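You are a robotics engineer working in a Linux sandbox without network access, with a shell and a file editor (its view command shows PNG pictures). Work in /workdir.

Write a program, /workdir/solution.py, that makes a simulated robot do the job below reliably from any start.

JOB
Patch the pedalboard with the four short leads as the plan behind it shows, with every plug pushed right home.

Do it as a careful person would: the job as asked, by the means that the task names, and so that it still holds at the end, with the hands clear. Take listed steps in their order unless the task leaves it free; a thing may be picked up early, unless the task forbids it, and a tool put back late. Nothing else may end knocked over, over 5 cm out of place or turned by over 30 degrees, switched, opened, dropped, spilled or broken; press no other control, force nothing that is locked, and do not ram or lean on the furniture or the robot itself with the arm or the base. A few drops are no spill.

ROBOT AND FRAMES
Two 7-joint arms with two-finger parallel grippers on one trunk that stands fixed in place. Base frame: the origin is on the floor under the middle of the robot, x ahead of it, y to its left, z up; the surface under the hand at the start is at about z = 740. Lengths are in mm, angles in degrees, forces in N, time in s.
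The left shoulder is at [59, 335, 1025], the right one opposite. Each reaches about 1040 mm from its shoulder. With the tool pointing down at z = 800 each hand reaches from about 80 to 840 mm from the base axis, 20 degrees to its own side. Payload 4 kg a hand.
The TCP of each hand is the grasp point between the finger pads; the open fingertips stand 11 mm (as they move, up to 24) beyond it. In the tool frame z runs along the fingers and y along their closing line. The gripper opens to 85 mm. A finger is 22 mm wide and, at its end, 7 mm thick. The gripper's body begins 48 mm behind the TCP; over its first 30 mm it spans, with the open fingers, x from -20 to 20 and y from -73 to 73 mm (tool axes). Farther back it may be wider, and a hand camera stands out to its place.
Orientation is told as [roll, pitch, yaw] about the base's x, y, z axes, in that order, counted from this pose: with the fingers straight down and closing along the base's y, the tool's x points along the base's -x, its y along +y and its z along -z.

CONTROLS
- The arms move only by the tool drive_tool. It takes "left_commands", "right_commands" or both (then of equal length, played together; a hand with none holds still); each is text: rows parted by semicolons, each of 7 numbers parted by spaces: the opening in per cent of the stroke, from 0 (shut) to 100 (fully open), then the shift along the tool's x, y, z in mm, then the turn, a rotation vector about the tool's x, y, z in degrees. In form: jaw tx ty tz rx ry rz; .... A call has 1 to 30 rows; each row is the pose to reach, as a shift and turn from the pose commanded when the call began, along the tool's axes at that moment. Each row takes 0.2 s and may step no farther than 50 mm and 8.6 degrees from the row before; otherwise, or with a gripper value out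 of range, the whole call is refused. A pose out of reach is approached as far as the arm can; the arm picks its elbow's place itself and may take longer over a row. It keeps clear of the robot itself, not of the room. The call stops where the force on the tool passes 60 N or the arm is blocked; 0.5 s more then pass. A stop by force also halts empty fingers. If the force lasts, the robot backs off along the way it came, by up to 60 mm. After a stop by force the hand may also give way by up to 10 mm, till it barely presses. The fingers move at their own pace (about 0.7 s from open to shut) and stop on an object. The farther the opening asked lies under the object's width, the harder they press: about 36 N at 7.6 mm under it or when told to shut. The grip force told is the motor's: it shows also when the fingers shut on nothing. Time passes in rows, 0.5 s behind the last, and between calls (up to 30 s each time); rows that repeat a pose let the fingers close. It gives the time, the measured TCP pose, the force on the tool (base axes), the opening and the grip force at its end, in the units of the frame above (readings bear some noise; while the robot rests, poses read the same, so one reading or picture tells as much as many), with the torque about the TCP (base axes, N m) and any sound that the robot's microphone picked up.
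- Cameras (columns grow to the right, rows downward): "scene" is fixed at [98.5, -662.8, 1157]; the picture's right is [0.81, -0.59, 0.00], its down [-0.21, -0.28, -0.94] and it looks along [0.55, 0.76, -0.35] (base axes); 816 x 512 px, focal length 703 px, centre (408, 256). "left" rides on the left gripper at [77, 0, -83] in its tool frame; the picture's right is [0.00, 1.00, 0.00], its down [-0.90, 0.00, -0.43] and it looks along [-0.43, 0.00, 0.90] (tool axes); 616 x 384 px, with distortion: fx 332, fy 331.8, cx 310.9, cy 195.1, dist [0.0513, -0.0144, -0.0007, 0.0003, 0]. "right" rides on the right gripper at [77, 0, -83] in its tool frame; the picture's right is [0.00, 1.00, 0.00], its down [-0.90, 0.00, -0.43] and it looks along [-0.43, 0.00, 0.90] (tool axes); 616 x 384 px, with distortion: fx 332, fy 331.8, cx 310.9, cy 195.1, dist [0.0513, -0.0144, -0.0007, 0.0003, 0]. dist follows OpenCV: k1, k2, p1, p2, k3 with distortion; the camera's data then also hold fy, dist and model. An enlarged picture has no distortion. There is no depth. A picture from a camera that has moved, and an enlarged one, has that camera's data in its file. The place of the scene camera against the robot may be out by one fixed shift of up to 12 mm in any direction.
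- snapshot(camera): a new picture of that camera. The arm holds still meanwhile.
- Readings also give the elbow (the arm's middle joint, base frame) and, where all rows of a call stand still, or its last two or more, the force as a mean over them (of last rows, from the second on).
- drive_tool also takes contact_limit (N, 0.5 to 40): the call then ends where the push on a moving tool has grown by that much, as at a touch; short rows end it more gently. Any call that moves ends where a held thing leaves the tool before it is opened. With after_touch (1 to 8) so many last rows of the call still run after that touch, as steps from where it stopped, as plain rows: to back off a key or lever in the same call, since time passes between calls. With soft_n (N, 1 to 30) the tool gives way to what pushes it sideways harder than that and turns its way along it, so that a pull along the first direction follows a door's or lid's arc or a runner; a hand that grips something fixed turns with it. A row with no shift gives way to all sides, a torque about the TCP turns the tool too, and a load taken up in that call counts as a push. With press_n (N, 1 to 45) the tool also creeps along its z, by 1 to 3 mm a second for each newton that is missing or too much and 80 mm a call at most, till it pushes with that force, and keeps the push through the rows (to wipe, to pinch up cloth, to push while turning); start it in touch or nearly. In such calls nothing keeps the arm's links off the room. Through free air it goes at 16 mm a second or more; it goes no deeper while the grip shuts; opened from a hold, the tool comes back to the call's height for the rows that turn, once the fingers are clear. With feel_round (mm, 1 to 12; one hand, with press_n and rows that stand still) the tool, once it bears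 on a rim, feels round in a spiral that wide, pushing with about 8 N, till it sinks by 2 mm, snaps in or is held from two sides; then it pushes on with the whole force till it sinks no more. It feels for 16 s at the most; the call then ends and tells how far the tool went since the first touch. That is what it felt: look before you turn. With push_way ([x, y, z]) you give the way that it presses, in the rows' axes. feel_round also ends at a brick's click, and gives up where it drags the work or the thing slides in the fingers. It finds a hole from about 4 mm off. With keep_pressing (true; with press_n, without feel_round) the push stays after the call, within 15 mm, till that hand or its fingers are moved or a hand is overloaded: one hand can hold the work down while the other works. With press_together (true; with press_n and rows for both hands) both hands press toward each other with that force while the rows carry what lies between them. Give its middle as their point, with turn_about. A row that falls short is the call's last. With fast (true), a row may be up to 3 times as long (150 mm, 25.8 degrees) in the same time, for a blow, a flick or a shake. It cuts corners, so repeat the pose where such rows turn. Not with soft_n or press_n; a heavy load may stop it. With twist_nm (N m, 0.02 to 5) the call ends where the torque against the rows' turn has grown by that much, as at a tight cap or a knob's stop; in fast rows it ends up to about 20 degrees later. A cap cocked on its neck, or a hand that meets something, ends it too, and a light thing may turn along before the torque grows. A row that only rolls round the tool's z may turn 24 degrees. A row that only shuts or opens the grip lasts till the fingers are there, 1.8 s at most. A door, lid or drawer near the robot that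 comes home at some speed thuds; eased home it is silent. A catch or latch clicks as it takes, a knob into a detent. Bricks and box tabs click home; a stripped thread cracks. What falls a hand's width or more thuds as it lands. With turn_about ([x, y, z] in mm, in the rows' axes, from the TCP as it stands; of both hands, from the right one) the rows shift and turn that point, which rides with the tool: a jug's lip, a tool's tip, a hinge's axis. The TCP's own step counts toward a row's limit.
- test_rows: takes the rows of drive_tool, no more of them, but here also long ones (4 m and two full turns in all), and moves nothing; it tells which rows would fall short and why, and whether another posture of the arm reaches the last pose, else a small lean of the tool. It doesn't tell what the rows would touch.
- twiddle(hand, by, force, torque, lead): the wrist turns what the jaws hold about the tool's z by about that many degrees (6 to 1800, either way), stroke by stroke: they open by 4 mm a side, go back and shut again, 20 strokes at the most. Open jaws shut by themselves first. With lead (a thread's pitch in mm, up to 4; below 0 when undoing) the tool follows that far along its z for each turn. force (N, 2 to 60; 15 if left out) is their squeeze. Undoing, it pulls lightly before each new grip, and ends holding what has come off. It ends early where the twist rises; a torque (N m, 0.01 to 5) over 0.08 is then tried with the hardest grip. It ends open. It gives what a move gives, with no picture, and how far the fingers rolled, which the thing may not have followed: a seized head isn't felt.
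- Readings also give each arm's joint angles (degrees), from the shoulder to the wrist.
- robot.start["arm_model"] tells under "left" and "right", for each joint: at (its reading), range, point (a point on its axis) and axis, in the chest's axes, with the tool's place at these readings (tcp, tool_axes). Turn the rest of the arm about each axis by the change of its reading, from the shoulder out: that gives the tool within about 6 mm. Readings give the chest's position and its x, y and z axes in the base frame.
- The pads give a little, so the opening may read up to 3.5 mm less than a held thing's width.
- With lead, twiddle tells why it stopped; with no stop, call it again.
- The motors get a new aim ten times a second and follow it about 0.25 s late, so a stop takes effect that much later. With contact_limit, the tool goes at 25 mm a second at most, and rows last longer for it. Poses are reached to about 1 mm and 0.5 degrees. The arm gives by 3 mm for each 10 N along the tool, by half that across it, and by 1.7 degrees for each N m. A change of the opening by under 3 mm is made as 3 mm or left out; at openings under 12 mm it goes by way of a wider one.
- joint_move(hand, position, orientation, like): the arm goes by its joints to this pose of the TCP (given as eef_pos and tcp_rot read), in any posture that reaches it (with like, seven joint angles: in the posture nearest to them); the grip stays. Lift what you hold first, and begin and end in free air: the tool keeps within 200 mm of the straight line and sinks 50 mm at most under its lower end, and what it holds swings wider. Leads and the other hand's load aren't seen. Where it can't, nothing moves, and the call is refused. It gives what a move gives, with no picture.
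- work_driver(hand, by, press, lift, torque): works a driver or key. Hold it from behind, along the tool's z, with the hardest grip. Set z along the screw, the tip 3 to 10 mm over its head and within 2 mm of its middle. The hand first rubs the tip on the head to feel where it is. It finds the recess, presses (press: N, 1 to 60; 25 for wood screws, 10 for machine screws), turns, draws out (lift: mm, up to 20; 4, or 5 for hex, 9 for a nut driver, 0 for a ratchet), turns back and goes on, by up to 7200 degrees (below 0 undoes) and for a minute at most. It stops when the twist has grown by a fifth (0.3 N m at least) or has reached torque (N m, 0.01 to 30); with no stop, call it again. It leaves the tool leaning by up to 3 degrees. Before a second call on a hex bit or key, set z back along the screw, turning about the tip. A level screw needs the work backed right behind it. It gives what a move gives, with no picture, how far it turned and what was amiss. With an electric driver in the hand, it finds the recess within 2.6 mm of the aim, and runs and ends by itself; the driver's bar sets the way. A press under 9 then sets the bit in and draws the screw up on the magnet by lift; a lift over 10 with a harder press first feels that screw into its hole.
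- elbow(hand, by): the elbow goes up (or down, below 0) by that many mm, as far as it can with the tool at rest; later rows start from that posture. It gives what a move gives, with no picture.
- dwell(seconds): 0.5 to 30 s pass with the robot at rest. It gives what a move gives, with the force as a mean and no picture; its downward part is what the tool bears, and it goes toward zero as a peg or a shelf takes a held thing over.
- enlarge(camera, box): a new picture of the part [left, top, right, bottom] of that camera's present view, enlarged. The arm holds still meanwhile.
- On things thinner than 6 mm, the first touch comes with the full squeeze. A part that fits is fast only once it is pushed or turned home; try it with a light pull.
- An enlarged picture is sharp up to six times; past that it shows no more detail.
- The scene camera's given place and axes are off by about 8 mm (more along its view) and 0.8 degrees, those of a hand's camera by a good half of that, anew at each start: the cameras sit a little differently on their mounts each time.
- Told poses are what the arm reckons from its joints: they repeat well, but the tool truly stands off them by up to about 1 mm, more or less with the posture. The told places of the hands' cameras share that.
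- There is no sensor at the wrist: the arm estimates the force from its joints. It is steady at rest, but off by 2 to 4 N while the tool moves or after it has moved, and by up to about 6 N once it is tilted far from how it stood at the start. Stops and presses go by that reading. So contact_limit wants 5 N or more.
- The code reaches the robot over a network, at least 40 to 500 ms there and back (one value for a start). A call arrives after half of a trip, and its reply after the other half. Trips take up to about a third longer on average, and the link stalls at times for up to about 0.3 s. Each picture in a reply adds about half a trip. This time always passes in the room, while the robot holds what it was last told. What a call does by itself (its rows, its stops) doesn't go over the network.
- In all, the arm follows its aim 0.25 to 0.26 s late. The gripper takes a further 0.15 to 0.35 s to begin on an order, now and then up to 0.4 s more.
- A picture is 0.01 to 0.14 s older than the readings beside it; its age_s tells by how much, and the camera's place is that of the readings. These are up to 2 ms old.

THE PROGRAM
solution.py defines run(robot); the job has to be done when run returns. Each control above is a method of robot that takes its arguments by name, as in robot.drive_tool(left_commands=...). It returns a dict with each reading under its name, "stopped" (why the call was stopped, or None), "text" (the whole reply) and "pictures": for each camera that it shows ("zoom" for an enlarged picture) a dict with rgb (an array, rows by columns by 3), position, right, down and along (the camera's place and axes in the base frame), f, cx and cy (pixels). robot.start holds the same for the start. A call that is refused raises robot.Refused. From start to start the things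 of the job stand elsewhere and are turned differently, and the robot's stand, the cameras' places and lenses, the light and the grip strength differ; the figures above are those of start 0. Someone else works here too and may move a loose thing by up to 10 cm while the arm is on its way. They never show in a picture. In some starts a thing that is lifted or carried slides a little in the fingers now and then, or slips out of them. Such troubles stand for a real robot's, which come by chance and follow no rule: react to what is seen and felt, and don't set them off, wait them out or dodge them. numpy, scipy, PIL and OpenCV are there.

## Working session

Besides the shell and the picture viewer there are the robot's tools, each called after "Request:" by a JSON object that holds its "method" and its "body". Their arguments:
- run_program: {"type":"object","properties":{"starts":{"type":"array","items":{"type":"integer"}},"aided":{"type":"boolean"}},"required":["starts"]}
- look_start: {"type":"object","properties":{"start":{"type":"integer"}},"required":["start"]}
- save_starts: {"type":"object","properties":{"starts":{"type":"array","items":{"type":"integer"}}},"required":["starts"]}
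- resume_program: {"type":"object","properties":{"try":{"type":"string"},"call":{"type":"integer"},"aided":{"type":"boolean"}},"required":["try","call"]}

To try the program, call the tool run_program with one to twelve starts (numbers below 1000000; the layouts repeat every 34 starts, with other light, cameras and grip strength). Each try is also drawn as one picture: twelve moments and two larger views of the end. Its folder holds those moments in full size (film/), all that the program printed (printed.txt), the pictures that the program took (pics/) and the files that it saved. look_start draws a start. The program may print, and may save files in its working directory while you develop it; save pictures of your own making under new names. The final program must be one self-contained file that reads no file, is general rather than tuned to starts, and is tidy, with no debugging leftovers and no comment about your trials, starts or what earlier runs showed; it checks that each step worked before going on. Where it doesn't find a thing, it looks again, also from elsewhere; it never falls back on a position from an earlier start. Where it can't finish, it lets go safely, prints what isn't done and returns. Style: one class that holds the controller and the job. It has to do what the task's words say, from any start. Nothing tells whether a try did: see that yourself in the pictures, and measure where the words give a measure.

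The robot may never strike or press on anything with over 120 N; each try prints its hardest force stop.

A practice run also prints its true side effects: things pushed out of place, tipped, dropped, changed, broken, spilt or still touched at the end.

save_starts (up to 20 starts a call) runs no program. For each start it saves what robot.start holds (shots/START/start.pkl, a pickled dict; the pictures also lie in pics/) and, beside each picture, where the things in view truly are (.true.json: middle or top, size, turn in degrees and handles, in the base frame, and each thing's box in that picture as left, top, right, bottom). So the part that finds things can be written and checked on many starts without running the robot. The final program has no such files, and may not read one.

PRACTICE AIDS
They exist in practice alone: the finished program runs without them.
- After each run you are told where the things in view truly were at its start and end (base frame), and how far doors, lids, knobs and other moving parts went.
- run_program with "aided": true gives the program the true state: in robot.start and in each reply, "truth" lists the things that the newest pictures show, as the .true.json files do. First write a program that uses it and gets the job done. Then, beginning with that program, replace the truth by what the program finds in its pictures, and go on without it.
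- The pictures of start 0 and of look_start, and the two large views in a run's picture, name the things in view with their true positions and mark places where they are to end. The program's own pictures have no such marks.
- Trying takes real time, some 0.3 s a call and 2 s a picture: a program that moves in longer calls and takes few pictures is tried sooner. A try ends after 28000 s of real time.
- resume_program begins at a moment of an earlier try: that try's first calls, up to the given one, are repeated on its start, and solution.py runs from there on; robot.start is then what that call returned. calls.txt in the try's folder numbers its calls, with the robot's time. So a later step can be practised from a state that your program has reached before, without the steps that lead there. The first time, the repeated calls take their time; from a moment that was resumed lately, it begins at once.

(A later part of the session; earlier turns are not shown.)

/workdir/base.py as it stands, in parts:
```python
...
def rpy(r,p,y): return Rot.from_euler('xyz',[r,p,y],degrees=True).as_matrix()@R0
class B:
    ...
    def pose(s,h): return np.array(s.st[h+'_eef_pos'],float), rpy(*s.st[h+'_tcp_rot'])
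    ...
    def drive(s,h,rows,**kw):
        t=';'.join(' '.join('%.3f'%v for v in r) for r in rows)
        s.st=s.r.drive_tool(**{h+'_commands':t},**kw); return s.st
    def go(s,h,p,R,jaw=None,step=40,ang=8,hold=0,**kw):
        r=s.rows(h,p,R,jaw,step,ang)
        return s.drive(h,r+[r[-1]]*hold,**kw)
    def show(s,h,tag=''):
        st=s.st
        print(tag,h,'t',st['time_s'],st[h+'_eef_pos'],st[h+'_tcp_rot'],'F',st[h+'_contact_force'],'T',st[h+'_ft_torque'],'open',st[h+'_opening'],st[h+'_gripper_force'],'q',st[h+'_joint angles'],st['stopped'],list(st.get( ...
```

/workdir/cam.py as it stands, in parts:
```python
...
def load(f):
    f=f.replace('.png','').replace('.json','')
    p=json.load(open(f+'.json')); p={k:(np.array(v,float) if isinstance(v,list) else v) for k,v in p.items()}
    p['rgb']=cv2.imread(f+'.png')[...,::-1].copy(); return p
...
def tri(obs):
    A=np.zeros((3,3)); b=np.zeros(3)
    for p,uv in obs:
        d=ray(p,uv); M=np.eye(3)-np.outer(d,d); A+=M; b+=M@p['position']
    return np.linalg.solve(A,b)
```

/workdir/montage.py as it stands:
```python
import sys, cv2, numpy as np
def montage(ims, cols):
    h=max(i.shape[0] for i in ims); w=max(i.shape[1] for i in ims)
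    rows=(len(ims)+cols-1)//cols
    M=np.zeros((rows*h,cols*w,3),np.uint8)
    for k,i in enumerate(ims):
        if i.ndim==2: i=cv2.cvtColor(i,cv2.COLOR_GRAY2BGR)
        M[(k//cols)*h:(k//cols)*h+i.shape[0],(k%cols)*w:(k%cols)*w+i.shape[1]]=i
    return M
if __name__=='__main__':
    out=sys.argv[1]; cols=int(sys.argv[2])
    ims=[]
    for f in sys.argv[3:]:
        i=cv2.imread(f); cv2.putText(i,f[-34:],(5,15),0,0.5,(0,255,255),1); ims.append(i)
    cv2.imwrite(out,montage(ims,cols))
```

View /workdir/v/a.png

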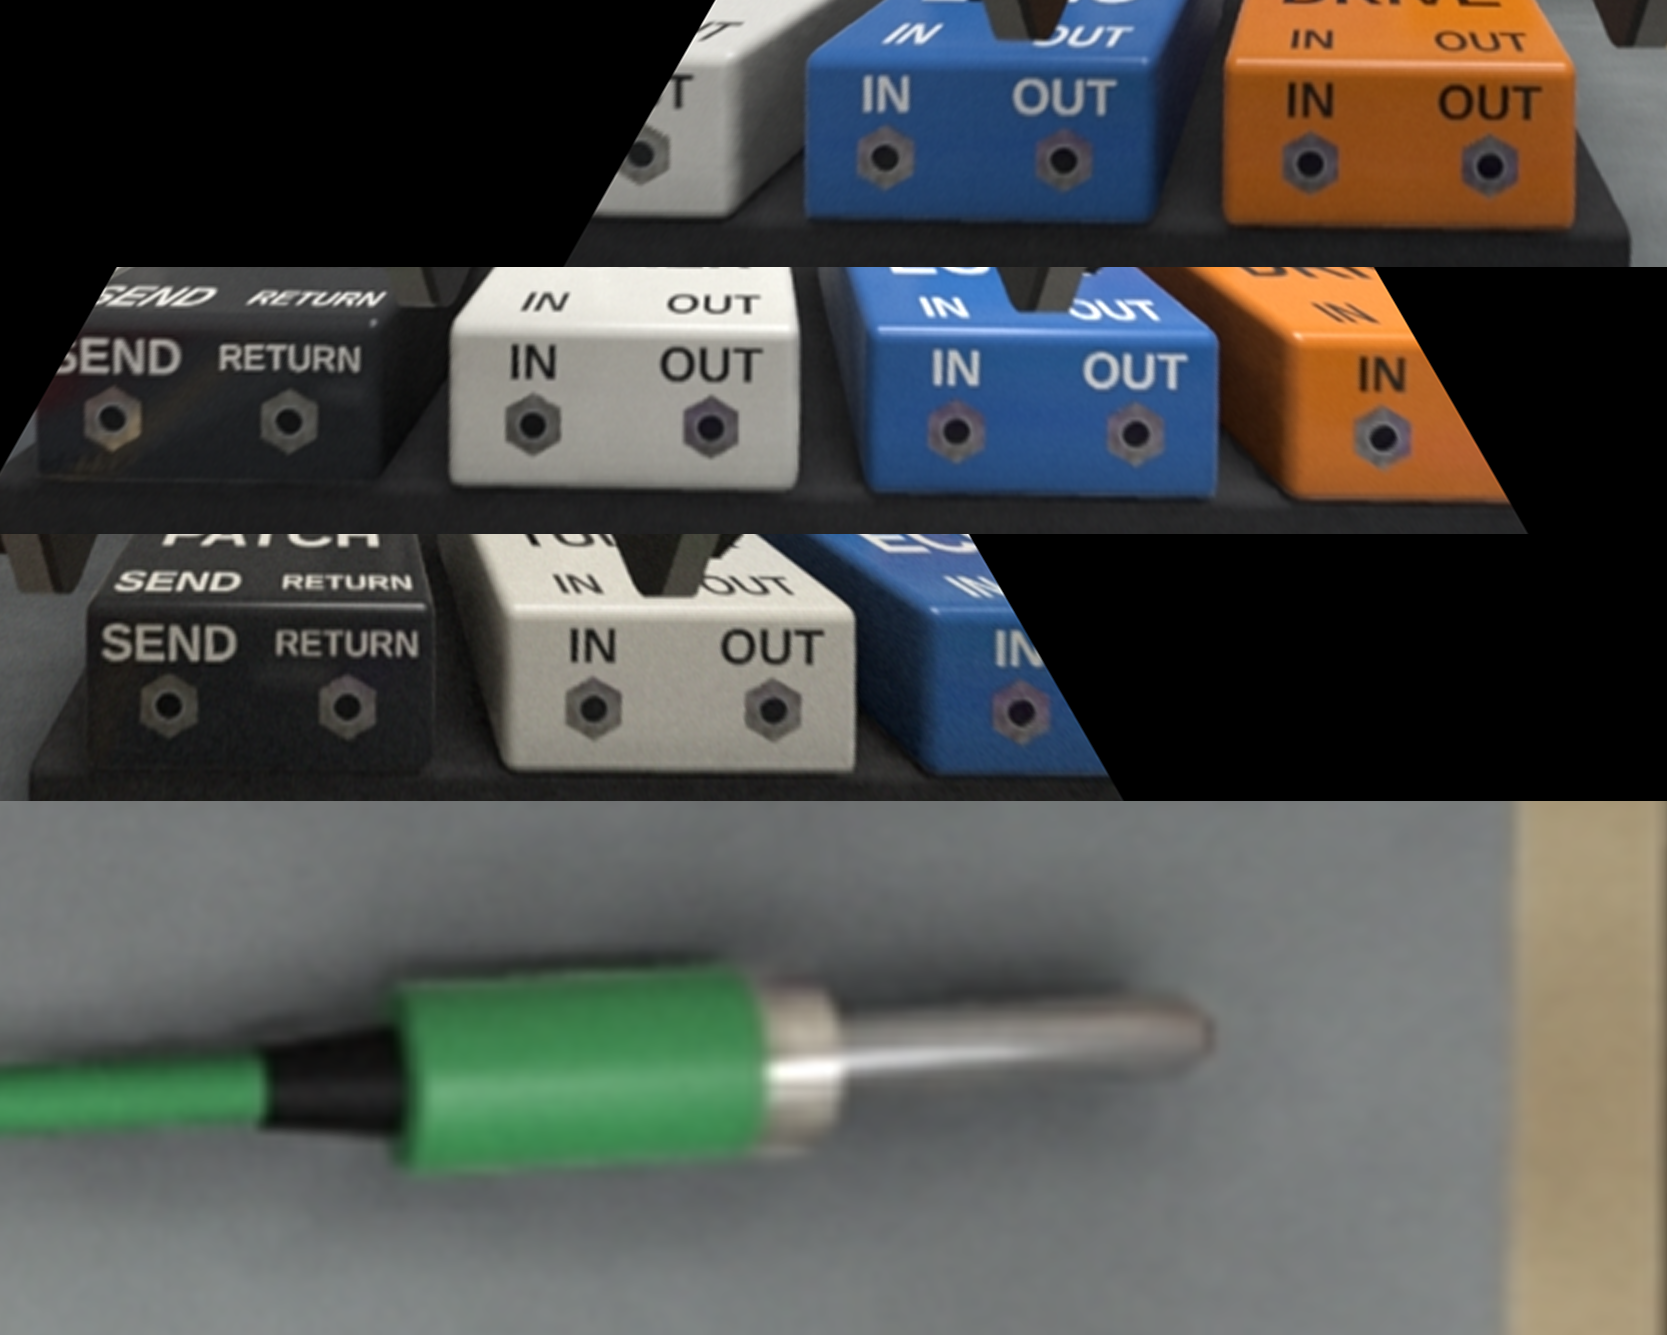

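```bash
cd /workdir; python3 - <<'E'
from cam import *
D='runs/004_start0/pics/'
P={k:load(D+k) for k in ['002_right','004_right','007_right','009_right','013_left','015_left','017_left','020_left']}
for k,p in P.items(): print(k,p['position'],p['along'])
print('purple collar start L',tri([(P['013_left'],(299,79)),(P['015_left'],(468,75))]))
print('purple tip L',tri([(P['013_left'],(365,77)),(P['015_left'],(534,72))]))
print('purple tip L',tri([(P['013_left'],(365,77)),(P['015_left'],(534,72)),(P['020_left'],(419,186))]))
print('board corner',tri([(P['002_right'],(196,184)),(P['004_right'],(62,183))]),tri([(P['002_right'],(202,168)),(P['004_right'],(78,166))]))
print('board corner L',tri([(P['013_left'],(431,184)),(P['015_left'],(564,182))]))
print('socket 4', tri([(P['004_right'],(357,207)),(P['009_right'],(339,260))]))
print('socket 3', tri([(P['015_left'],(268,201)),(P['020_left'],(286,257))]))
E
```

```text
002_right [ 494.9 -130.4  912.9] [ 7.719e-01 -2.000e-04 -6.358e-01]
004_right [494.6 -40.  913.4] [ 0.7721 -0.0008 -0.6355]
007_right [495.   49.1 913.5] [ 7.720e-01 -7.000e-04 -6.356e-01]
009_right [ 442.4  -41.9 1083.4] [ 0.4365  0.0042 -0.8997]
013_left [495.3 169.9 912.8] [ 0.7699 -0.0008 -0.6381]
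015_left [495.3  79.9 912.2] [ 0.7767  0.0013 -0.6299]
017_left [495.7  -9.2 913. ] [ 0.7715 -0.0033 -0.6362]
020_left [ 442.7   79.5 1082.8] [ 0.4343  0.0042 -0.9007]
purple collar start L [593.98020561 163.57496667 750.24415174]
purple tip L [594.99276872 199.47787998 746.943119  ]
purple tip L [594.74750653 199.81061127 747.06274153]
board corner [ 667.92195156 -209.87294239  759.84739005] [ 673.60189302 -211.57131882  738.51111925]
board corner L [670.31056545 253.41849338 758.84238616]
socket 4 [672.05443206  -8.67384334 777.70126753]
socket 3 [665.32102287  52.5813471  779.20397668]
```

```bash
cd /workdir; python3 - <<'E'
import pickle, numpy as np
from base import rpy
np.set_printoptions(precision=2,suppress=True,linewidth=200)
for s in range(0,40,2):
    st=pickle.load(open(f'shots/{s}/start.pkl','rb'))
    o=''
    for h in('left','right'):
        p=st['pictures'][h]; R=rpy(*st[h+'_tcp_rot'])
        o+=f"{R.T@(p['position']-st[h+'_eef_pos'])} {R.T@p['along']} f{p['f']} {p['rgb'].shape[:2]} k{p['dist'][0]} {st[h+'_eef_pos']} {st[h+'_tcp_rot']} q7 {st[h+'_joint angles'][6]}| "
    print(s,o)
E
cat base.py > solution.py; cat >> solution.py <<'E'
def things(r):
    t=r['truth']; return t['things'] if isinstance(t,dict) else t
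def run(robot):
    b=B(robot); h='left'; th=-10
    b.go(h,[603,168,850],rpy(0,th,89),jaw=40); b.show(h)
    R=rpy(0,th,89)
    G=np.array([603.3,155,747.])
    p=G-R@[0,0,15.5]
    b.go(h,p+[0,0,20],R,hold=1); b.show(h)
    b.go(h,p,R,step=5,hold=1,contact_limit=10); b.show(h)
    robot.snapshot(camera=h)
    b.go(h,p,R,jaw=0,hold=3); b.show(h)
    robot.snapshot(camera=h)
    robot.enlarge(camera=h,box=[180,220,440,384])
    b.go(h,p+[0,0,60],R,hold=1); b.show(h)
    robot.enlarge(camera=h,box=[180,220,440,384])
    robot.snapshot(camera='scene')
    R=rpy(0,th,0)
    S=np.array([671,22+171+24,780.])
    p=S-[48+15,0,0]-R@[0,0,15.5]
    b.go(h,p+[-20,0,30],R,hold=1); b.show(h)
    b.go(h,p,R,hold=1); b.show(h)
    r=robot.snapshot(camera=h); print([t for t in things(r) if 'purple' in t['name']])
    robot.enlarge(camera=h,box=[180,220,440,384])
    r=robot.snapshot(camera='scene'); print([t for t in things(r) if 'purple' in t['name']])
    b.go('right',[600,60,850],rpy(0,-25,60),hold=1); b.show('right')
    robot.snapshot(camera='right')
    robot.enlarge(camera='right',box=[210,130,410,260])
    for k in range(6):
        p=p+[8,0,0]
        b.go(h,p,R,step=2,hold=2,contact_limit=30); b.show(h,k); print([l for l in b.st['text'].split('\n') if not l.startswith(('left','right','chest'))])
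        robot.enlarge(camera='right',box=[210,130,410,260])
        if b.st['stopped']: break
    robot.enlarge(camera=h,box=[180,220,440,384])
    p,R=b.pose(h)
    b.go(h,p,R,jaw=35,hold=3); b.show(h)
    b.go(h,p+[0,0,60],R); b.show(h)
    r=robot.snapshot(camera=h); print([t for t in things(r) if 'purple' in t['name'] or 'pedal' in t['name']])
    robot.enlarge(camera='right',box=[210,130,410,260])
E
```

```text
0 [ 76.9  -0.2 -82.9] [-0.43  0.    0.9 ] f332.0 (384, 616) k0.0513 [510.1, 187.1, 1028.1] [0.0, 0.0, 0.0] q7 143.2| [ 77.1  -0.6 -83.4] [-0.43  0.    0.9 ] f332.0 (384, 616) k0.0513 [506.3, -197.8, 1045.5] [0.0, 0.0, 0.0] q7 144.5| 
2 [ 76.7   0.1 -82.8] [-0.43 -0.    0.9 ] f332.0 (384, 616) k0.0513 [498.4, 216.5, 1021.8] [0.0, 0.0, 0.0] q7 146.2| [ 75.55   0.09 -83.67] [-0.43  0.    0.9 ] f332.0 (384, 616) k0.0513 [516.5, -168.4, 1009.7] [-0.1, 0.1, 0.1] q7 143.5| 
4 [ 77.9   0.5 -82.3] [-0.43  0.    0.9 ] f332.0 (384, 616) k0.0513 [435.9, 146.0, 1057.6] [0.0, 0.0, 0.0] q7 145.7| [ 76.    0.8 -83.4] [-0.43  0.    0.9 ] f332.0 (384, 616) k0.0513 [513.7, -177.5, 1012.8] [0.0, 0.0, 0.0] q7 142.1| 
6 [ 76.6    0.03 -83.  ] [-0.43  0.    0.9 ] f332.0 (384, 616) k0.0513 [439.4, 135.5, 1053.6] [0.0, 0.0, 0.1] q7 143.6| [ 76.6    1.03 -83.3 ] [-0.43  0.    0.9 ] f332.0 (384, 616) k0.0513 [476.7, -261.8, 1066.0] [0.0, 0.0, 0.1] q7 138.7| 
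8 [ 76.8    0.03 -82.8 ] [-0.43  0.    0.9 ] f332.0 (384, 616) k0.0513 [431.6, 158.3, 1108.3] [0.0, 0.0, 0.1] q7 149.2| [ 76.2   -0.77 -83.5 ] [-0.43  0.    0.9 ] f332.0 (384, 616) k0.0513 [501.2, -209.7, 1024.9] [0.0, 0.0, 0.1] q7 142.4| 
10 [ 77.    -0.23 -82.9 ] [-0.43 -0.    0.9 ] f332.0 (384, 616) k0.0513 [438.8, 140.1, 1043.9] [0.0, 0.0, 0.2] q7 141.7| [ 77.9   0.  -83.4] [-0.43 -0.    0.9 ] f332.0 (384, 616) k0.0513 [433.2, -154.5, 1083.5] [0.0, 0.0, 0.0] q7 143.4| 
12 [ 76.86   0.23 -82.73] [-0.43 -0.    0.9 ] f332.0 (384, 616) k0.0513 [481.1, 253.2, 1043.9] [0.0, -0.1, 0.1] q7 125.3| [ 78.   -0.3 -83.4] [-0.43  0.    0.9 ] f332.0 (384, 616) k0.0513 [415.0, -198.2, 1094.1] [0.0, 0.0, 0.0] q7 138.1| 
14 [ 76.9   0.  -82.7] [-0.43  0.    0.9 ] f332.0 (384, 616) k0.0513 [534.4, 99.5, 1004.1] [0.0, 0.0, 0.0] q7 141.4| [ 77.55  -0.6  -83.34] [-0.43 -0.    0.9 ] f332.0 (384, 616) k0.0513 [450.8, -360.3, 1040.6] [0.0, -0.1, 0.0] q7 -152.6| 
16 [ 77.2   0.4 -82.7] [-0.43 -0.    0.9 ] f332.0 (384, 616) k0.0513 [502.1, 207.2, 1030.5] [0.0, 0.0, 0.0] q7 151.6| [ 77.25   0.9  -83.63] [-0.43  0.    0.9 ] f332.0 (384, 616) k0.0513 [489.7, -235.7, 1047.2] [0.0, -0.1, 0.0] q7 141.4| 
18 [ 76.9  -0.3 -83.1] [-0.43  0.    0.9 ] f332.0 (384, 616) k0.0513 [447.4, 106.3, 1035.3] [0.0, 0.0, 0.0] q7 138.2| [ 76.95  -1.2  -83.53] [-0.43  0.    0.9 ] f332.0 (384, 616) k0.0513 [491.7, -231.8, 1051.2] [0.0, -0.1, 0.0] q7 144.3| 
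20 [ 76.56  -0.07 -82.93] [-0.43 -0.    0.9 ] f332.0 (384, 616) k0.0513 [512.4, 182.1, 1004.3] [0.0, -0.1, 0.1] q7 142.0| [ 76.16  -0.47 -83.43] [-0.43 -0.    0.9 ] f332.0 (384, 616) k0.0513 [430.4, -162.2, 1062.2] [0.0, -0.1, 0.1] q7 142.5| 
22 [ 76.9   -0.27 -83.  ] [-0.43  0.    0.9 ] f332.0 (384, 616) k0.0513 [437.6, 141.6, 1056.6] [0.0, 0.0, 0.1] q7 144.5| [ 76.7  -0.9 -83.6] [-0.43  0.    0.9 ] f332.0 (384, 616) k0.0513 [476.7, -260.5, 1063.7] [0.0, 0.0, 0.0] q7 138.8| 
24 [ 76.86   0.   -83.03] [-0.43 -0.    0.9 ] f332.0 (384, 616) k0.0513 [516.2, 170.5, 1008.2] [0.0, -0.1, 0.0] q7 145.7| [ 75.8   0.3 -83.2] [-0.43 -0.    0.9 ] f332.0 (384, 616) k0.0513 [473.0, -267.8, 1064.7] [0.0, 0.0, 0.0] q7 146.8| 
26 [ 77.   -0.1 -83. ] [-0.43  0.    0.9 ] f332.0 (384, 616) k0.0513 [415.5, 196.7, 1106.7] [0.0, 0.0, 0.0] q7 141.0| [ 77.85   0.2  -83.64] [-0.43 -0.    0.9 ] f332.0 (384, 616) k0.0513 [495.4, -224.2, 1025.9] [0.0, -0.1, 0.0] q7 143.8| 
28 [ 76.96   0.16 -82.73] [-0.43  0.    0.9 ] f332.0 (384, 616) k0.0513 [519.8, 157.7, 1026.4] [-0.1, -0.1, 0.0] q7 146.6| [ 76.4    1.45 -83.8 ] [-0.43 -0.    0.9 ] f332.0 (384, 616) k0.0513 [483.4, -247.3, 1030.3] [0.1, 0.0, 0.0] q7 146.1| 
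30 [ 76.5   -0.17 -82.9 ] [-0.43  0.    0.9 ] f332.0 (384, 616) k0.0513 [505.2, 201.3, 1042.1] [0.0, 0.0, 0.1] q7 146.1| [ 76.25  -0.75 -83.23] [-0.43  0.    0.9 ] f332.0 (384, 616) k0.0513 [460.4, -290.3, 1100.9] [-0.1, -0.1, 0.0] q7 146.9| 
32 [ 76.76  -0.1  -82.73] [-0.43 -0.    0.9 ] f332.0 (384, 616) k0.0513 [497.7, 218.5, 1023.1] [0.0, -0.1, 0.0] q7 143.8| [ 80.2  -0.6 -82.2] [-0.43  0.    0.9 ] f332.0 (384, 616) k0.0513 [524.0, -144.6, 1008.4] [0.0, 0.0, 0.0] q7 143.6| 
34 [ 76.9  -0.1 -82.7] [-0.43  0.    0.9 ] f332.0 (384, 616) k0.0513 [514.6, 174.6, 1005.8] [0.0, 0.0, 0.0] q7 146.1| [ 76.05   0.8  -83.63] [-0.43  0.    0.9 ] f332.0 (384, 616) k0.0513 [490.2, -234.9, 1072.3] [0.0, -0.1, 0.0] q7 142.4| 
36 [ 76.8   -0.17 -82.7 ] [-0.43 -0.    0.9 ] f332.0 (384, 616) k0.0513 [486.7, 241.4, 1053.9] [0.0, 0.0, 0.1] q7 139.5| [ 77.6   -0.54 -83.6 ] [-0.43 -0.    0.9 ] f332.0 (384, 616) k0.0513 [429.2, -166.1, 1059.4] [0.0, 0.0, -0.1] q7 143.0| 
38 [ 77.3    0.37 -82.8 ] [-0.43  0.    0.9 ] f332.0 (384, 616) k0.0513 [507.2, 194.4, 1029.6] [0.0, 0.0, -0.1] q7 137.1| [ 77.8    1.25 -83.3 ] [-0.43 -0.    0.9 ] f332.0 (384, 616) k0.0513 [429.3, -165.7, 1057.6] [0.2, 0.0, -0.1] q7 142.9| 
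```

Request:
{"method": "run_program", "body": {"starts": [0], "aided": true}}

```text
start 0: the program ran to its end; ended at 40 s after 35 calls; force stops 0; side effects: none; picture: runs/005_start0/film.png
truly, at the start (base frame, mm): red patch lead middle [460.0, 33.0, 743.0]; red jack plug middle [454.0, 239.0, 747.0], turned 162.0 degrees; red jack plug middle [467.0, -174.0, 747.0], turned 171.0 degrees; yellow patch lead middle [509.0, -8.0, 743.0]; yellow jack plug middle [502.0, 199.0, 747.0], turned 176.0 degrees; yellow jack plug middle [516.0, -215.0, 747.0], turned 5.0 degrees; green patch lead middle [572.0, -16.0, 743.0]; green jack plug middle [559.0, 191.0, 747.0], turned 167.0 degrees; green jack plug middle [584.0, -222.0, 747.0], turned 22.0 degrees; purple patch lead middle [615.0, -39.0, 743.0]; purple jack plug middle [603.0, 168.0, 747.0], turned 177.0 degrees; purple jack plug middle [627.0, -246.0, 747.0], turned 7.0 degrees; red scrap tray middle [548.0, 320.0, 756.0], turned -90.0 degrees; green blade switch middle [483.0, -345.0, 763.0], turned -90.0 degrees; cream switch tip middle [458.0, -410.0, 748.0], turned -90.0 degrees; blue shielding can middle [525.0, 515.0, 841.0], turned -90.0 degrees
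truly, at the end (base frame, mm): red patch lead middle [460.0, 33.0, 743.0]; red jack plug middle [454.0, 239.0, 747.0], turned 162.0 degrees; red jack plug middle [467.0, -174.0, 747.0], turned 171.0 degrees; yellow patch lead middle [509.0, -8.0, 743.0]; yellow jack plug middle [502.0, 199.0, 747.0], turned 176.0 degrees; yellow jack plug middle [516.0, -215.0, 747.0], turned 5.0 degrees; green patch lead middle [572.0, -15.0, 743.0]; green jack plug middle [560.0, 191.0, 747.0], turned 26.0 degrees; green jack plug middle [584.0, -222.0, 747.0], turned 88.0 degrees; purple patch lead middle [577.0, 87.0, 753.0]; purple jack plug middle [669.0, 221.0, 778.0], turned -18.0 degrees; purple jack plug middle [614.0, -107.0, 747.0], turned -153.0 degrees; pedalboard middle [753.0, 21.0, 781.0], turned -94.0 degrees; red scrap tray middle [548.0, 320.0, 756.0], turned -90.0 degrees; blue shielding can middle [525.0, 515.0, 841.0], turned -90.0 degrees; patch plan card middle [919.0, -70.0, 883.0], turned -89.0 degrees
urple jack plug', 'centre': [621.0, 217.0, 776.0], 'size': [14.0, 14.0, 70.0], 'yaw': 98.0, 'tilt': 90, 'foot_top_z': [769.0, 784.0]}, {'name': 'purple jack plug', 'centre': [618.0, -110.0, 747.0], 'size': [14.0, 14.0, 70.0], 'yaw': -153.0, 'tilt': 90, 'foot_top_z': [738.0, 756.0]}]
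 right t 19.1 [600.2, 59.9, 849.6] [0.0, -25.2, 60.1] F [-0.6, -0.9, 0.1] T [-0.01, -0.07, 0.01] open 85.3 0.1 q [2.6, 59.0, -56.5, 80.7, 54.2, 42.4, 172.4] None []
0 left t 21.9 [613.5, 217.1, 794.9] [0.1, -9.8, 0.2] F [-2.0, 1.1, -0.6] T [-0.09, -0.5, 0.13] open 13.9 36.2 q [-8.7, 50.9, -37.0, 90.5, 46.2, 44.5, 131.7] None []
['time_s: 21.9']
1 left t 24.2 [621.1, 216.5, 795.3] [-0.2, -10.1, -0.2] F [-2.0, 0.4, -1.9] T [-0.07, -0.48, 0.23] open 13.9 35.8 q [-9.0, 51.5, -37.4, 89.2, 46.2, 44.7, 132.9] None []
['time_s: 24.2']
2 left t 26.6 [621.3, 216.5, 794.8] [0.1, -9.6, -0.3] F [-17.1, 0.7, 2.8] T [0.03, -0.31, 0.19] open 13.9 35.5 q [-8.7, 51.9, -37.4, 88.4, 45.9, 45.8, 133.3] None []
['time_s: 26.6']
3 left t 29.9 [640.2, 218.6, 795.3] [0.1, -9.9, 0.1] F [-13.0, 1.3, 2.0] T [-0.07, -0.1, 0.0] open 13.9 36.0 q [-8.6, 53.5, -37.6, 84.6, 45.5, 47.4, 135.0] None []
['time_s: 29.9']
4 left t 31.9 [640.6, 218.3, 795.5] [0.3, -9.4, 0.2] F [-22.2, 4.0, 5.3] T [-0.07, -0.05, 0.11] open 13.9 36.0 q [-8.4, 53.7, -37.6, 83.8, 45.1, 48.4, 135.3] None []
['time_s: 31.9']
5 left t 34.9 [654.7, 219.9, 793.9] [0.4, -9.7, -0.4] F [-17.1, 7.0, 2.3] T [0.08, 0.01, -0.2] open 13.9 35.7 q [-8.3, 55.1, -37.8, 81.0, 45.2, 49.4, 137.2] None []
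['time_s: 34.9']
 left t 38.0 [654.8, 220.0, 794.2] [0.4, -9.5, -0.4] F [-0.6, 0.8, -0.6] T [-0.06, -0.3, -0.07] open 29.3 0.0 q [-8.3, 55.1, -37.9, 80.8, 45.1, 49.7, 137.4] None []
 left t 39.0 [661.3, 216.1, 856.0] [-0.3, -11.4, -0.2] F [-0.2, 1.5, -1.0] T [-0.09, -0.23, 0.07] open 29.3 0.1 q [-9.5, 50.3, -40.9, 78.9, 42.3, 54.3, 139.7] None []
[{'name': 'purple patch lead', 'centre': [577.0, 87.0, 753.0], 'corners': [[601.0, -77.0, 747.0], [601.0, -77.0, 747.0], [636.0, 221.0, 775.0], [592.0, 208.0, 763.0]], 'top_z': 775.0}, {'name': 'purple jack plug', 'centre': [669.0, 221.0, 778.0], 'size': [14.0, 14.0, 70.0], 'yaw': -18.0, 'tilt': 95, 'foot_top_z': [768.0, 789.0]}, {'name': 'purple jack plug', 'centre': [614.0, -107.0, 747.0], 'size': [14.0, 14.0, 70.0], 'yaw': -153.0, 'tilt': 89, 'foot_top_z': [738.0, 756.0]}, {'name': 'pedalboard', 'centre': [753.0, 21.0, 781.0], 'size': [470.0, 140.0, 82.0], 'yaw': -94.0, 'tilt': 0, 'foot_top_z': [740.0, 822.0]}]
```

```bash
cd /workdir; cut -c1-330 runs/005_start0/printed.txt | head -12; python3 montage.py v/a.png 3 $(ls runs/005_start0/pics/*.png | grep -v 000_ | grep -v scene)
```

```text
 left t 3.0 [603.1, 168.1, 849.6] [0.2, -10.1, 89.0] F [-0.1, 0.8, 1.1] T [-0.08, -0.16, 0.1] open 34.5 0.1 q [13.4, 48.9, -16.1, 71.3, 23.1, 67.1, 56.1] None []
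 left t 4.4 [603.3, 151.8, 782.6] [-0.1, -9.9, 88.9] F [1.6, -0.5, -0.6] T [0.29, 0.16, 0.11] open 34.5 0.0 q [15.6, 54.5, -14.8, 73.1, 24.7, 59.8, 52.6] None []
 left t 6.3 [603.6, 151.7, 764.6] [-0.1, -9.8, 88.9] F [-1.1, -0.4, 4.1] T [-0.03, 0.01, 0.04] open 34.8 1.3 q [15.6, 56.1, -14.4, 73.5, 25.0, 57.8, 52.2] None []
 left t 8.2 [603.3, 151.6, 765.6] [0.0, -10.1, 89.2] F [-3.6, 0.0, 9.6] T [0.02, -0.01, -0.01] open 13.9 35.7 q [15.9, 56.2, -14.3, 73.1, 25.0, 58.3, 51.8] None []
 left t 10.1 [602.7, 153.9, 816.8] [0.0, -10.3, 89.3] F [0.8, -0.2, -0.5] T [-0.06, -0.02, 0.19] open 13.9 35.5 q [15.4, 51.9, -15.2, 71.8, 23.8, 63.9, 53.5] None []
 left t 14.2 [585.7, 217.1, 825.4] [-0.3, -10.1, -0.4] F [-0.4, 0.7, -0.1] T [-0.05, -0.21, 0.03] open 13.9 36.1 q [-10.7, 45.7, -39.3, 95.5, 44.6, 44.5, 131.5] None []
 left t 15.4 [605.2, 216.5, 795.1] [0.1, -9.9, 0.2] F [-1.9, 0.0, -0.1] T [-0.01, -0.4, 0.13] open 13.9 35.5 q [-8.7, 50.1, -36.8, 92.3, 46.5, 43.5, 130.7] None []
[{'name': 'purple patch lead', 'centre': [555.0, 79.0, 755.0], 'corners': [[545.0, 201.0, 768.0], [603.0, -81.0, 747.0], [603.0, -81.0, 747.0], [588.0, 217.0, 776.0]], 'top_z': 776.0}, {'name': 'purple jack plug', 'centre': [621.0, 217.0, 776.0], 'size': [14.0, 14.0, 70.0], 'yaw': 97.0, 'tilt': 90, 'foot_top_z': [769.0, 784.0]},
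[{'name': 'purple patch lead', 'centre': [555.0, 79.0, 755.0], 'corners': [[545.0, 201.0, 768.0], [604.0, -80.0, 747.0], [604.0, -80.0, 747.0], [588.0, 217.0, 776.0]], 'top_z': 776.0}, {'name': 'purple jack plug', 'centre': [621.0, 217.0, 776.0], 'size': [14.0, 14.0, 70.0], 'yaw': 98.0, 'tilt': 90, 'foot_top_z': [769.0, 784.0]},
 right t 19.1 [600.2, 59.9, 849.6] [0.0, -25.2, 60.1] F [-0.6, -0.9, 0.1] T [-0.01, -0.07, 0.01] open 85.3 0.1 q [2.6, 59.0, -56.5, 80.7, 54.2, 42.4, 172.4] None []
0 left t 21.9 [613.5, 217.1, 794.9] [0.1, -9.8, 0.2] F [-2.0, 1.1, -0.6] T [-0.09, -0.5, 0.13] open 13.9 36.2 q [-8.7, 50.9, -37.0, 90.5, 46.2, 44.5, 131.7] None []
['time_s: 21.9']
```

View /workdir/v/a.png

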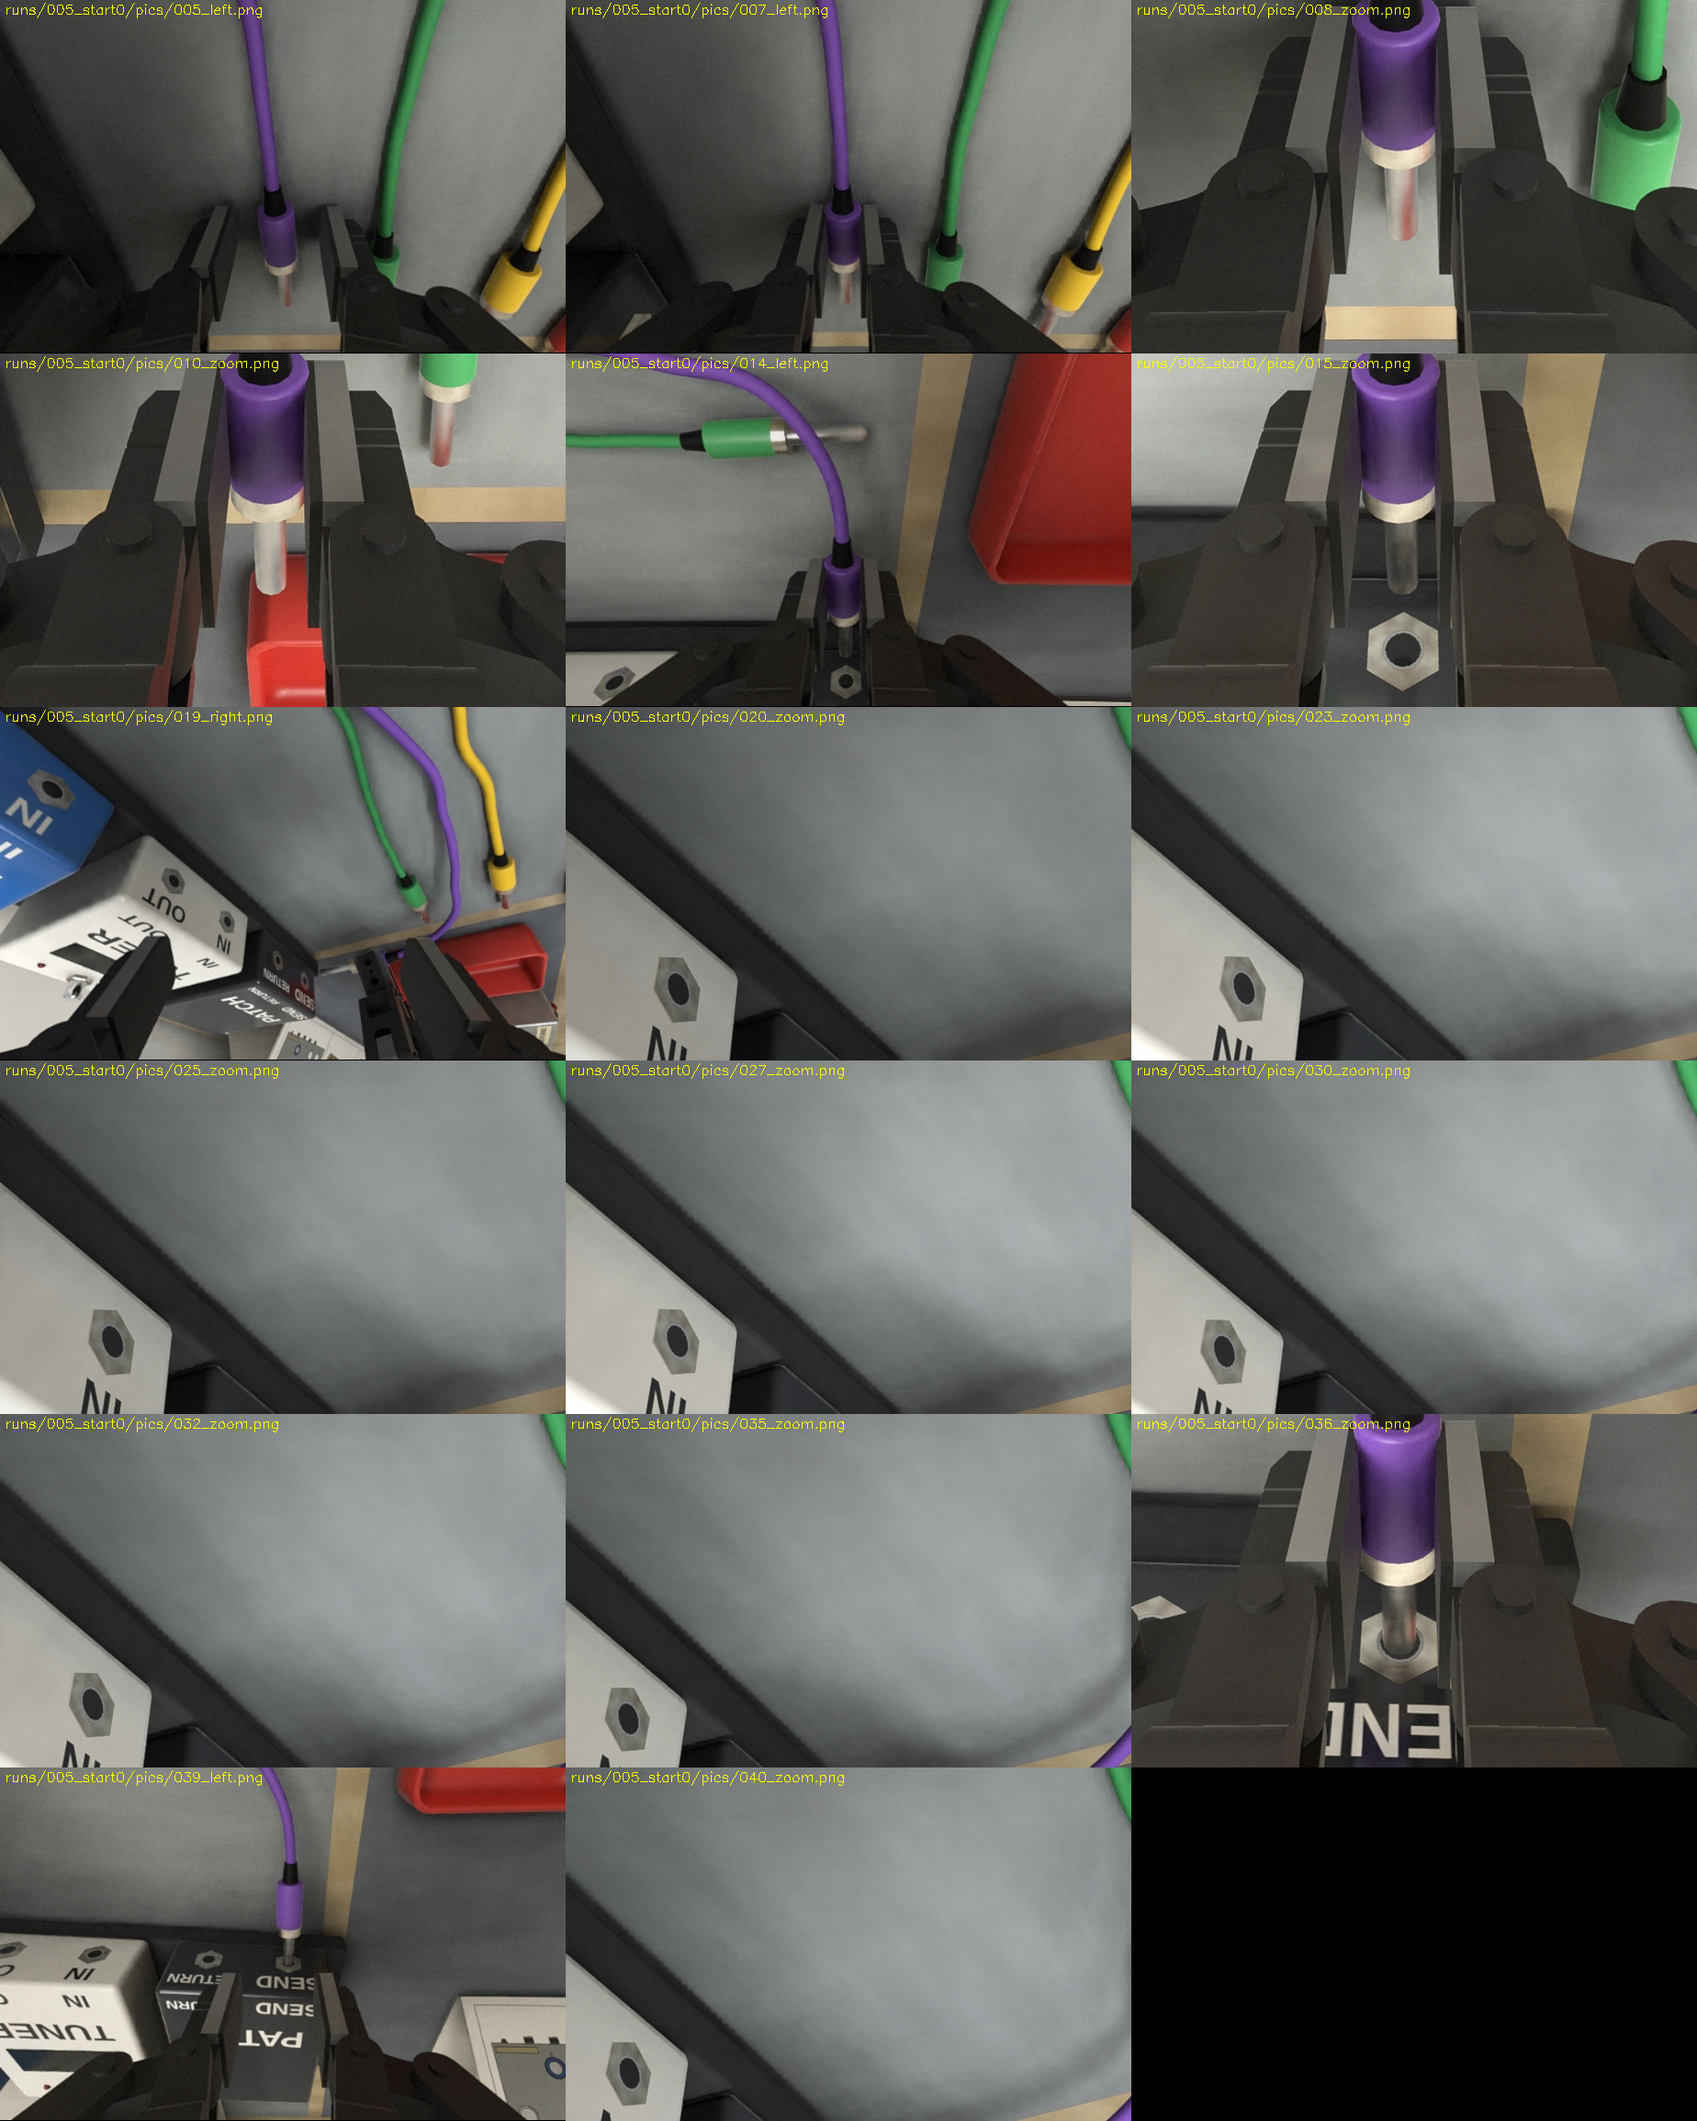

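```bash
cd /workdir; cat base.py > solution.py; cat >> solution.py <<'E'
def things(r):
    t=r['truth']; return t['things'] if isinstance(t,dict) else t
def tr(r,*names): print('   ',[(t['name'][:8],t['centre'],t.get('yaw'),t.get('tilt')) for t in things(r) if any(n in t['name'] for n in names)])
def extra(b): 
    e=[l for l in b.st['text'].split('\n') if not l.startswith(('left','right','chest','time'))]
    if e: print('   ',e)
def run(robot):
    b=B(robot); h='left'; th=-10
    b.go(h,[603,168,850],rpy(0,th,89),jaw=40); b.show(h)
    R=rpy(0,th,89)
    G=np.array([603.3,155,747.])
    p=G-R@[0,0,19]
    b.go(h,p+[0,0,20],R,hold=1); b.show(h)
    b.go(h,p,R,step=5,hold=1); b.show(h)
    b.go(h,p,R,hold=1); b.show(h)
    b.drive(h,[[0,0,0,0,0,0,0]]*2); b.jaw[h]=0; b.show(h)
    pg,Rg=b.pose(h); off=Rg.T@(G-pg); print(off)
    b.go(h,p+[0,0,60],R,hold=1); b.show(h)
    R=rpy(0,th,0)
    S=np.array([671,22+171+24,780.])
    p=S-[48+4,0,0]-R@off
    b.go(h,p+[-20,0,30],R,hold=1); b.show(h)
    for k in range(4):
        b.go(h,p,R,hold=1); b.show(h,str(p))
    robot.dwell(seconds=1); 
    b.go('right',[700,45,850],rpy(20,0,0),jaw=0,hold=1); b.show('right')
    b.go('right',[700,50,832],rpy(20,0,0),jaw=0,hold=1); b.show('right')
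    b.drive('right',[[0,0,0,0,0,0,0]]*8,press_n=35,keep_pressing=True,push_way=list(b.pose('right')[1].T@[0,0,-1])); b.show('right'); extra(b)
    r=robot.snapshot(camera='right'); tr(r,'purple jack','pedal')
    r=robot.snapshot(camera='scene'); tr(r,'purple jack','pedal')
    robot.enlarge(camera=h,box=[230,200,390,384])
    d=R.T@[1,0,0]
    for k in range(15):
        b.drive(h,[[0,*(d*i),0,0,0] for i in (1,2,3,3,3)]); b.show(h,k); extra(b)
        if b.st['stopped'] or b.st[h+'_contact_force'][0]<-35: break
    b.show('right')
    r=robot.enlarge(camera=h,box=[230,200,390,384]); tr(r,'purple jack','pedal')
    b.drive(h,[[35,0,0,0,0,0,0]]*2); b.jaw[h]=35; b.show(h)
    b.drive(h,[[35,0,0,-i,0,0,0] for i in (5,10,20,40,60,60)]); b.show(h)
    r=robot.snapshot(camera=h); tr(r,'purple jack','pedal')
E
```

```text
(no output)
```

Request:
{"method": "run_program", "body": {"starts": [0], "aided": true}}

```text
start 0: the program ran to its end; ended at 60 s after 37 calls; force stops 0; side effects: pedal board is still touched; picture: runs/006_start0/film.png
truly, at the start (base frame, mm): red patch lead middle [460.0, 33.0, 743.0]; red jack plug middle [454.0, 239.0, 747.0], turned 162.0 degrees; red jack plug middle [467.0, -174.0, 747.0], turned 171.0 degrees; yellow patch lead middle [509.0, -8.0, 743.0]; yellow jack plug middle [502.0, 199.0, 747.0], turned 176.0 degrees; yellow jack plug middle [516.0, -215.0, 747.0], turned 5.0 degrees; green patch lead middle [572.0, -16.0, 743.0]; green jack plug middle [559.0, 191.0, 747.0], turned 167.0 degrees; green jack plug middle [584.0, -222.0, 747.0], turned 22.0 degrees; purple patch lead middle [615.0, -39.0, 743.0]; purple jack plug middle [603.0, 168.0, 747.0], turned 177.0 degrees; purple jack plug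 middle [627.0, -246.0, 747.0], turned 7.0 degrees; red scrap tray middle [548.0, 320.0, 756.0], turned -90.0 degrees; green blade switch middle [483.0, -345.0, 763.0], turned -90.0 degrees; cream switch tip middle [458.0, -410.0, 748.0], turned -90.0 degrees; blue shielding can middle [525.0, 515.0, 841.0], turned -90.0 degrees
truly, at the end (base frame, mm): red patch lead middle [460.0, 33.0, 743.0]; red jack plug middle [454.0, 239.0, 747.0], turned 162.0 degrees; red jack plug middle [467.0, -174.0, 747.0], turned 171.0 degrees; yellow patch lead middle [509.0, -8.0, 743.0]; yellow jack plug middle [502.0, 199.0, 747.0], turned 176.0 degrees; yellow jack plug middle [516.0, -215.0, 747.0], turned 5.0 degrees; green patch lead middle [572.0, -16.0, 743.0]; green jack plug middle [559.0, 191.0, 747.0], turned 138.0 degrees; green jack plug middle [584.0, -222.0, 747.0], turned 79.0 degrees; purple patch lead middle [575.0, 85.0, 756.0]; purple jack plug middle [668.0, 218.0, 781.0], turned 66.0 degrees; purple jack plug middle [612.0, -109.0, 747.0], turned -154.0 degrees; pedalboard middle [742.0, 22.0, 781.0], turned -90.0 degrees; red scrap tray middle [548.0, 320.0, 756.0], turned -90.0 degrees; patch plan card middle [919.0, -70.0, 883.0], turned -89.0 degrees; valve amplifier chassis middle [556.0, 570.0, 803.0], turned -90.0 degrees
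6, 51.9, -37.5, 87.1, 45.0, 47.1, 134.1] None []
5 left t 39.8 [623.9, 217.4, 799.7] [0.3, -9.1, 0.0] F [-22.1, 2.6, 6.6] T [-0.07, -0.28, 0.23] open 13.9 35.4 q [-8.6, 52.1, -37.7, 86.7, 44.8, 47.6, 134.5] None []
6 left t 41.5 [633.6, 217.3, 798.6] [0.1, -9.5, -0.1] F [-8.5, 1.0, 0.9] T [-0.06, -0.17, 0.11] open 13.9 35.5 q [-8.6, 52.9, -37.7, 85.2, 44.9, 47.8, 135.2] None []
7 left t 43.2 [634.6, 217.3, 798.9] [0.1, -9.3, -0.2] F [-12.3, 1.0, 2.4] T [-0.01, -0.12, 0.14] open 13.9 36.1 q [-8.6, 53.1, -37.8, 84.7, 44.7, 48.2, 135.6] None []
8 left t 45.0 [637.8, 217.1, 799.0] [0.2, -9.2, -0.1] F [-11.4, 1.7, 2.3] T [-0.02, -0.01, 0.2] open 13.9 36.4 q [-8.5, 53.5, -37.8, 83.8, 44.6, 48.8, 136.0] None []
9 left t 46.7 [639.6, 217.1, 799.1] [0.2, -9.0, -0.1] F [-14.7, 1.5, 3.7] T [-0.03, 0.05, 0.22] open 13.9 35.5 q [-8.4, 53.7, -38.0, 83.1, 44.4, 49.4, 136.4] None []
10 left t 48.4 [640.2, 217.2, 799.3] [0.2, -8.7, -0.2] F [-18.9, 2.0, 5.6] T [-0.02, 0.09, 0.25] open 13.9 36.0 q [-8.4, 54.0, -38.1, 82.6, 44.1, 49.9, 136.8] None []
11 left t 50.1 [641.1, 217.2, 799.3] [0.3, -8.4, -0.2] F [-23.0, 2.8, 7.0] T [-0.02, 0.15, 0.23] open 13.9 35.4 q [-8.3, 54.2, -38.2, 81.9, 43.9, 50.5, 137.2] None []
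12 left t 51.8 [642.4, 217.2, 799.4] [0.4, -8.3, -0.2] F [-27.2, 3.6, 9.6] T [0.0, 0.18, 0.2] open 13.9 35.8 q [-8.2, 54.5, -38.2, 81.3, 43.8, 51.1, 137.5] None []
13 left t 53.6 [647.9, 217.2, 799.5] [0.3, -8.3, -0.1] F [-21.5, 3.3, 7.3] T [0.01, 0.21, 0.15] open 13.9 35.8 q [-8.2, 54.9, -38.3, 80.3, 43.7, 51.5, 138.1] None []
14 left t 55.3 [651.5, 217.0, 799.3] [0.3, -8.3, -0.2] F [-21.5, 2.6, 7.2] T [0.11, 0.3, 0.09] open 13.9 35.8 q [-8.1, 55.3, -38.4, 79.3, 43.5, 52.0, 138.6] None []
 right t 55.3 [700.5, 49.8, 831.4] [20.7, -0.4, 0.1] F [-11.6, -8.0, 34.0] T [-0.04, 0.09, 0.15] open 0.0 29.0 q [12.8, 72.6, -45.2, 34.0, 25.6, 70.7, 147.9] None []
    [('purple j', [665.0, 218.0, 781.0], 52.0, 91), ('purple j', [613.0, -109.0, 747.0], -153.0, 89), ('pedalboa', [741.0, 22.0, 781.0], -90.0, 0)]
 left t 57.4 [658.1, 216.9, 799.0] [0.2, -9.6, -0.4] F [-8.6, -0.2, 1.8] T [0.18, -0.13, 0.12] open 29.6 0.3 q [-8.0, 55.2, -38.0, 79.6, 44.4, 50.5, 138.1] None []
 left t 59.3 [651.3, 217.6, 859.0] [0.2, -10.2, -0.1] F [-0.8, 0.1, -0.3] T [0.05, -0.32, 0.14] open 29.6 0.1 q [-9.5, 49.8, -40.9, 79.1, 41.3, 55.7, 140.1] None []
    [('purple j', [668.0, 218.0, 781.0], 66.0, 91), ('purple j', [612.0, -109.0, 747.0], -154.0, 89), ('pedalboa', [742.0, 22.0, 781.0], -90.0, 0)]
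```

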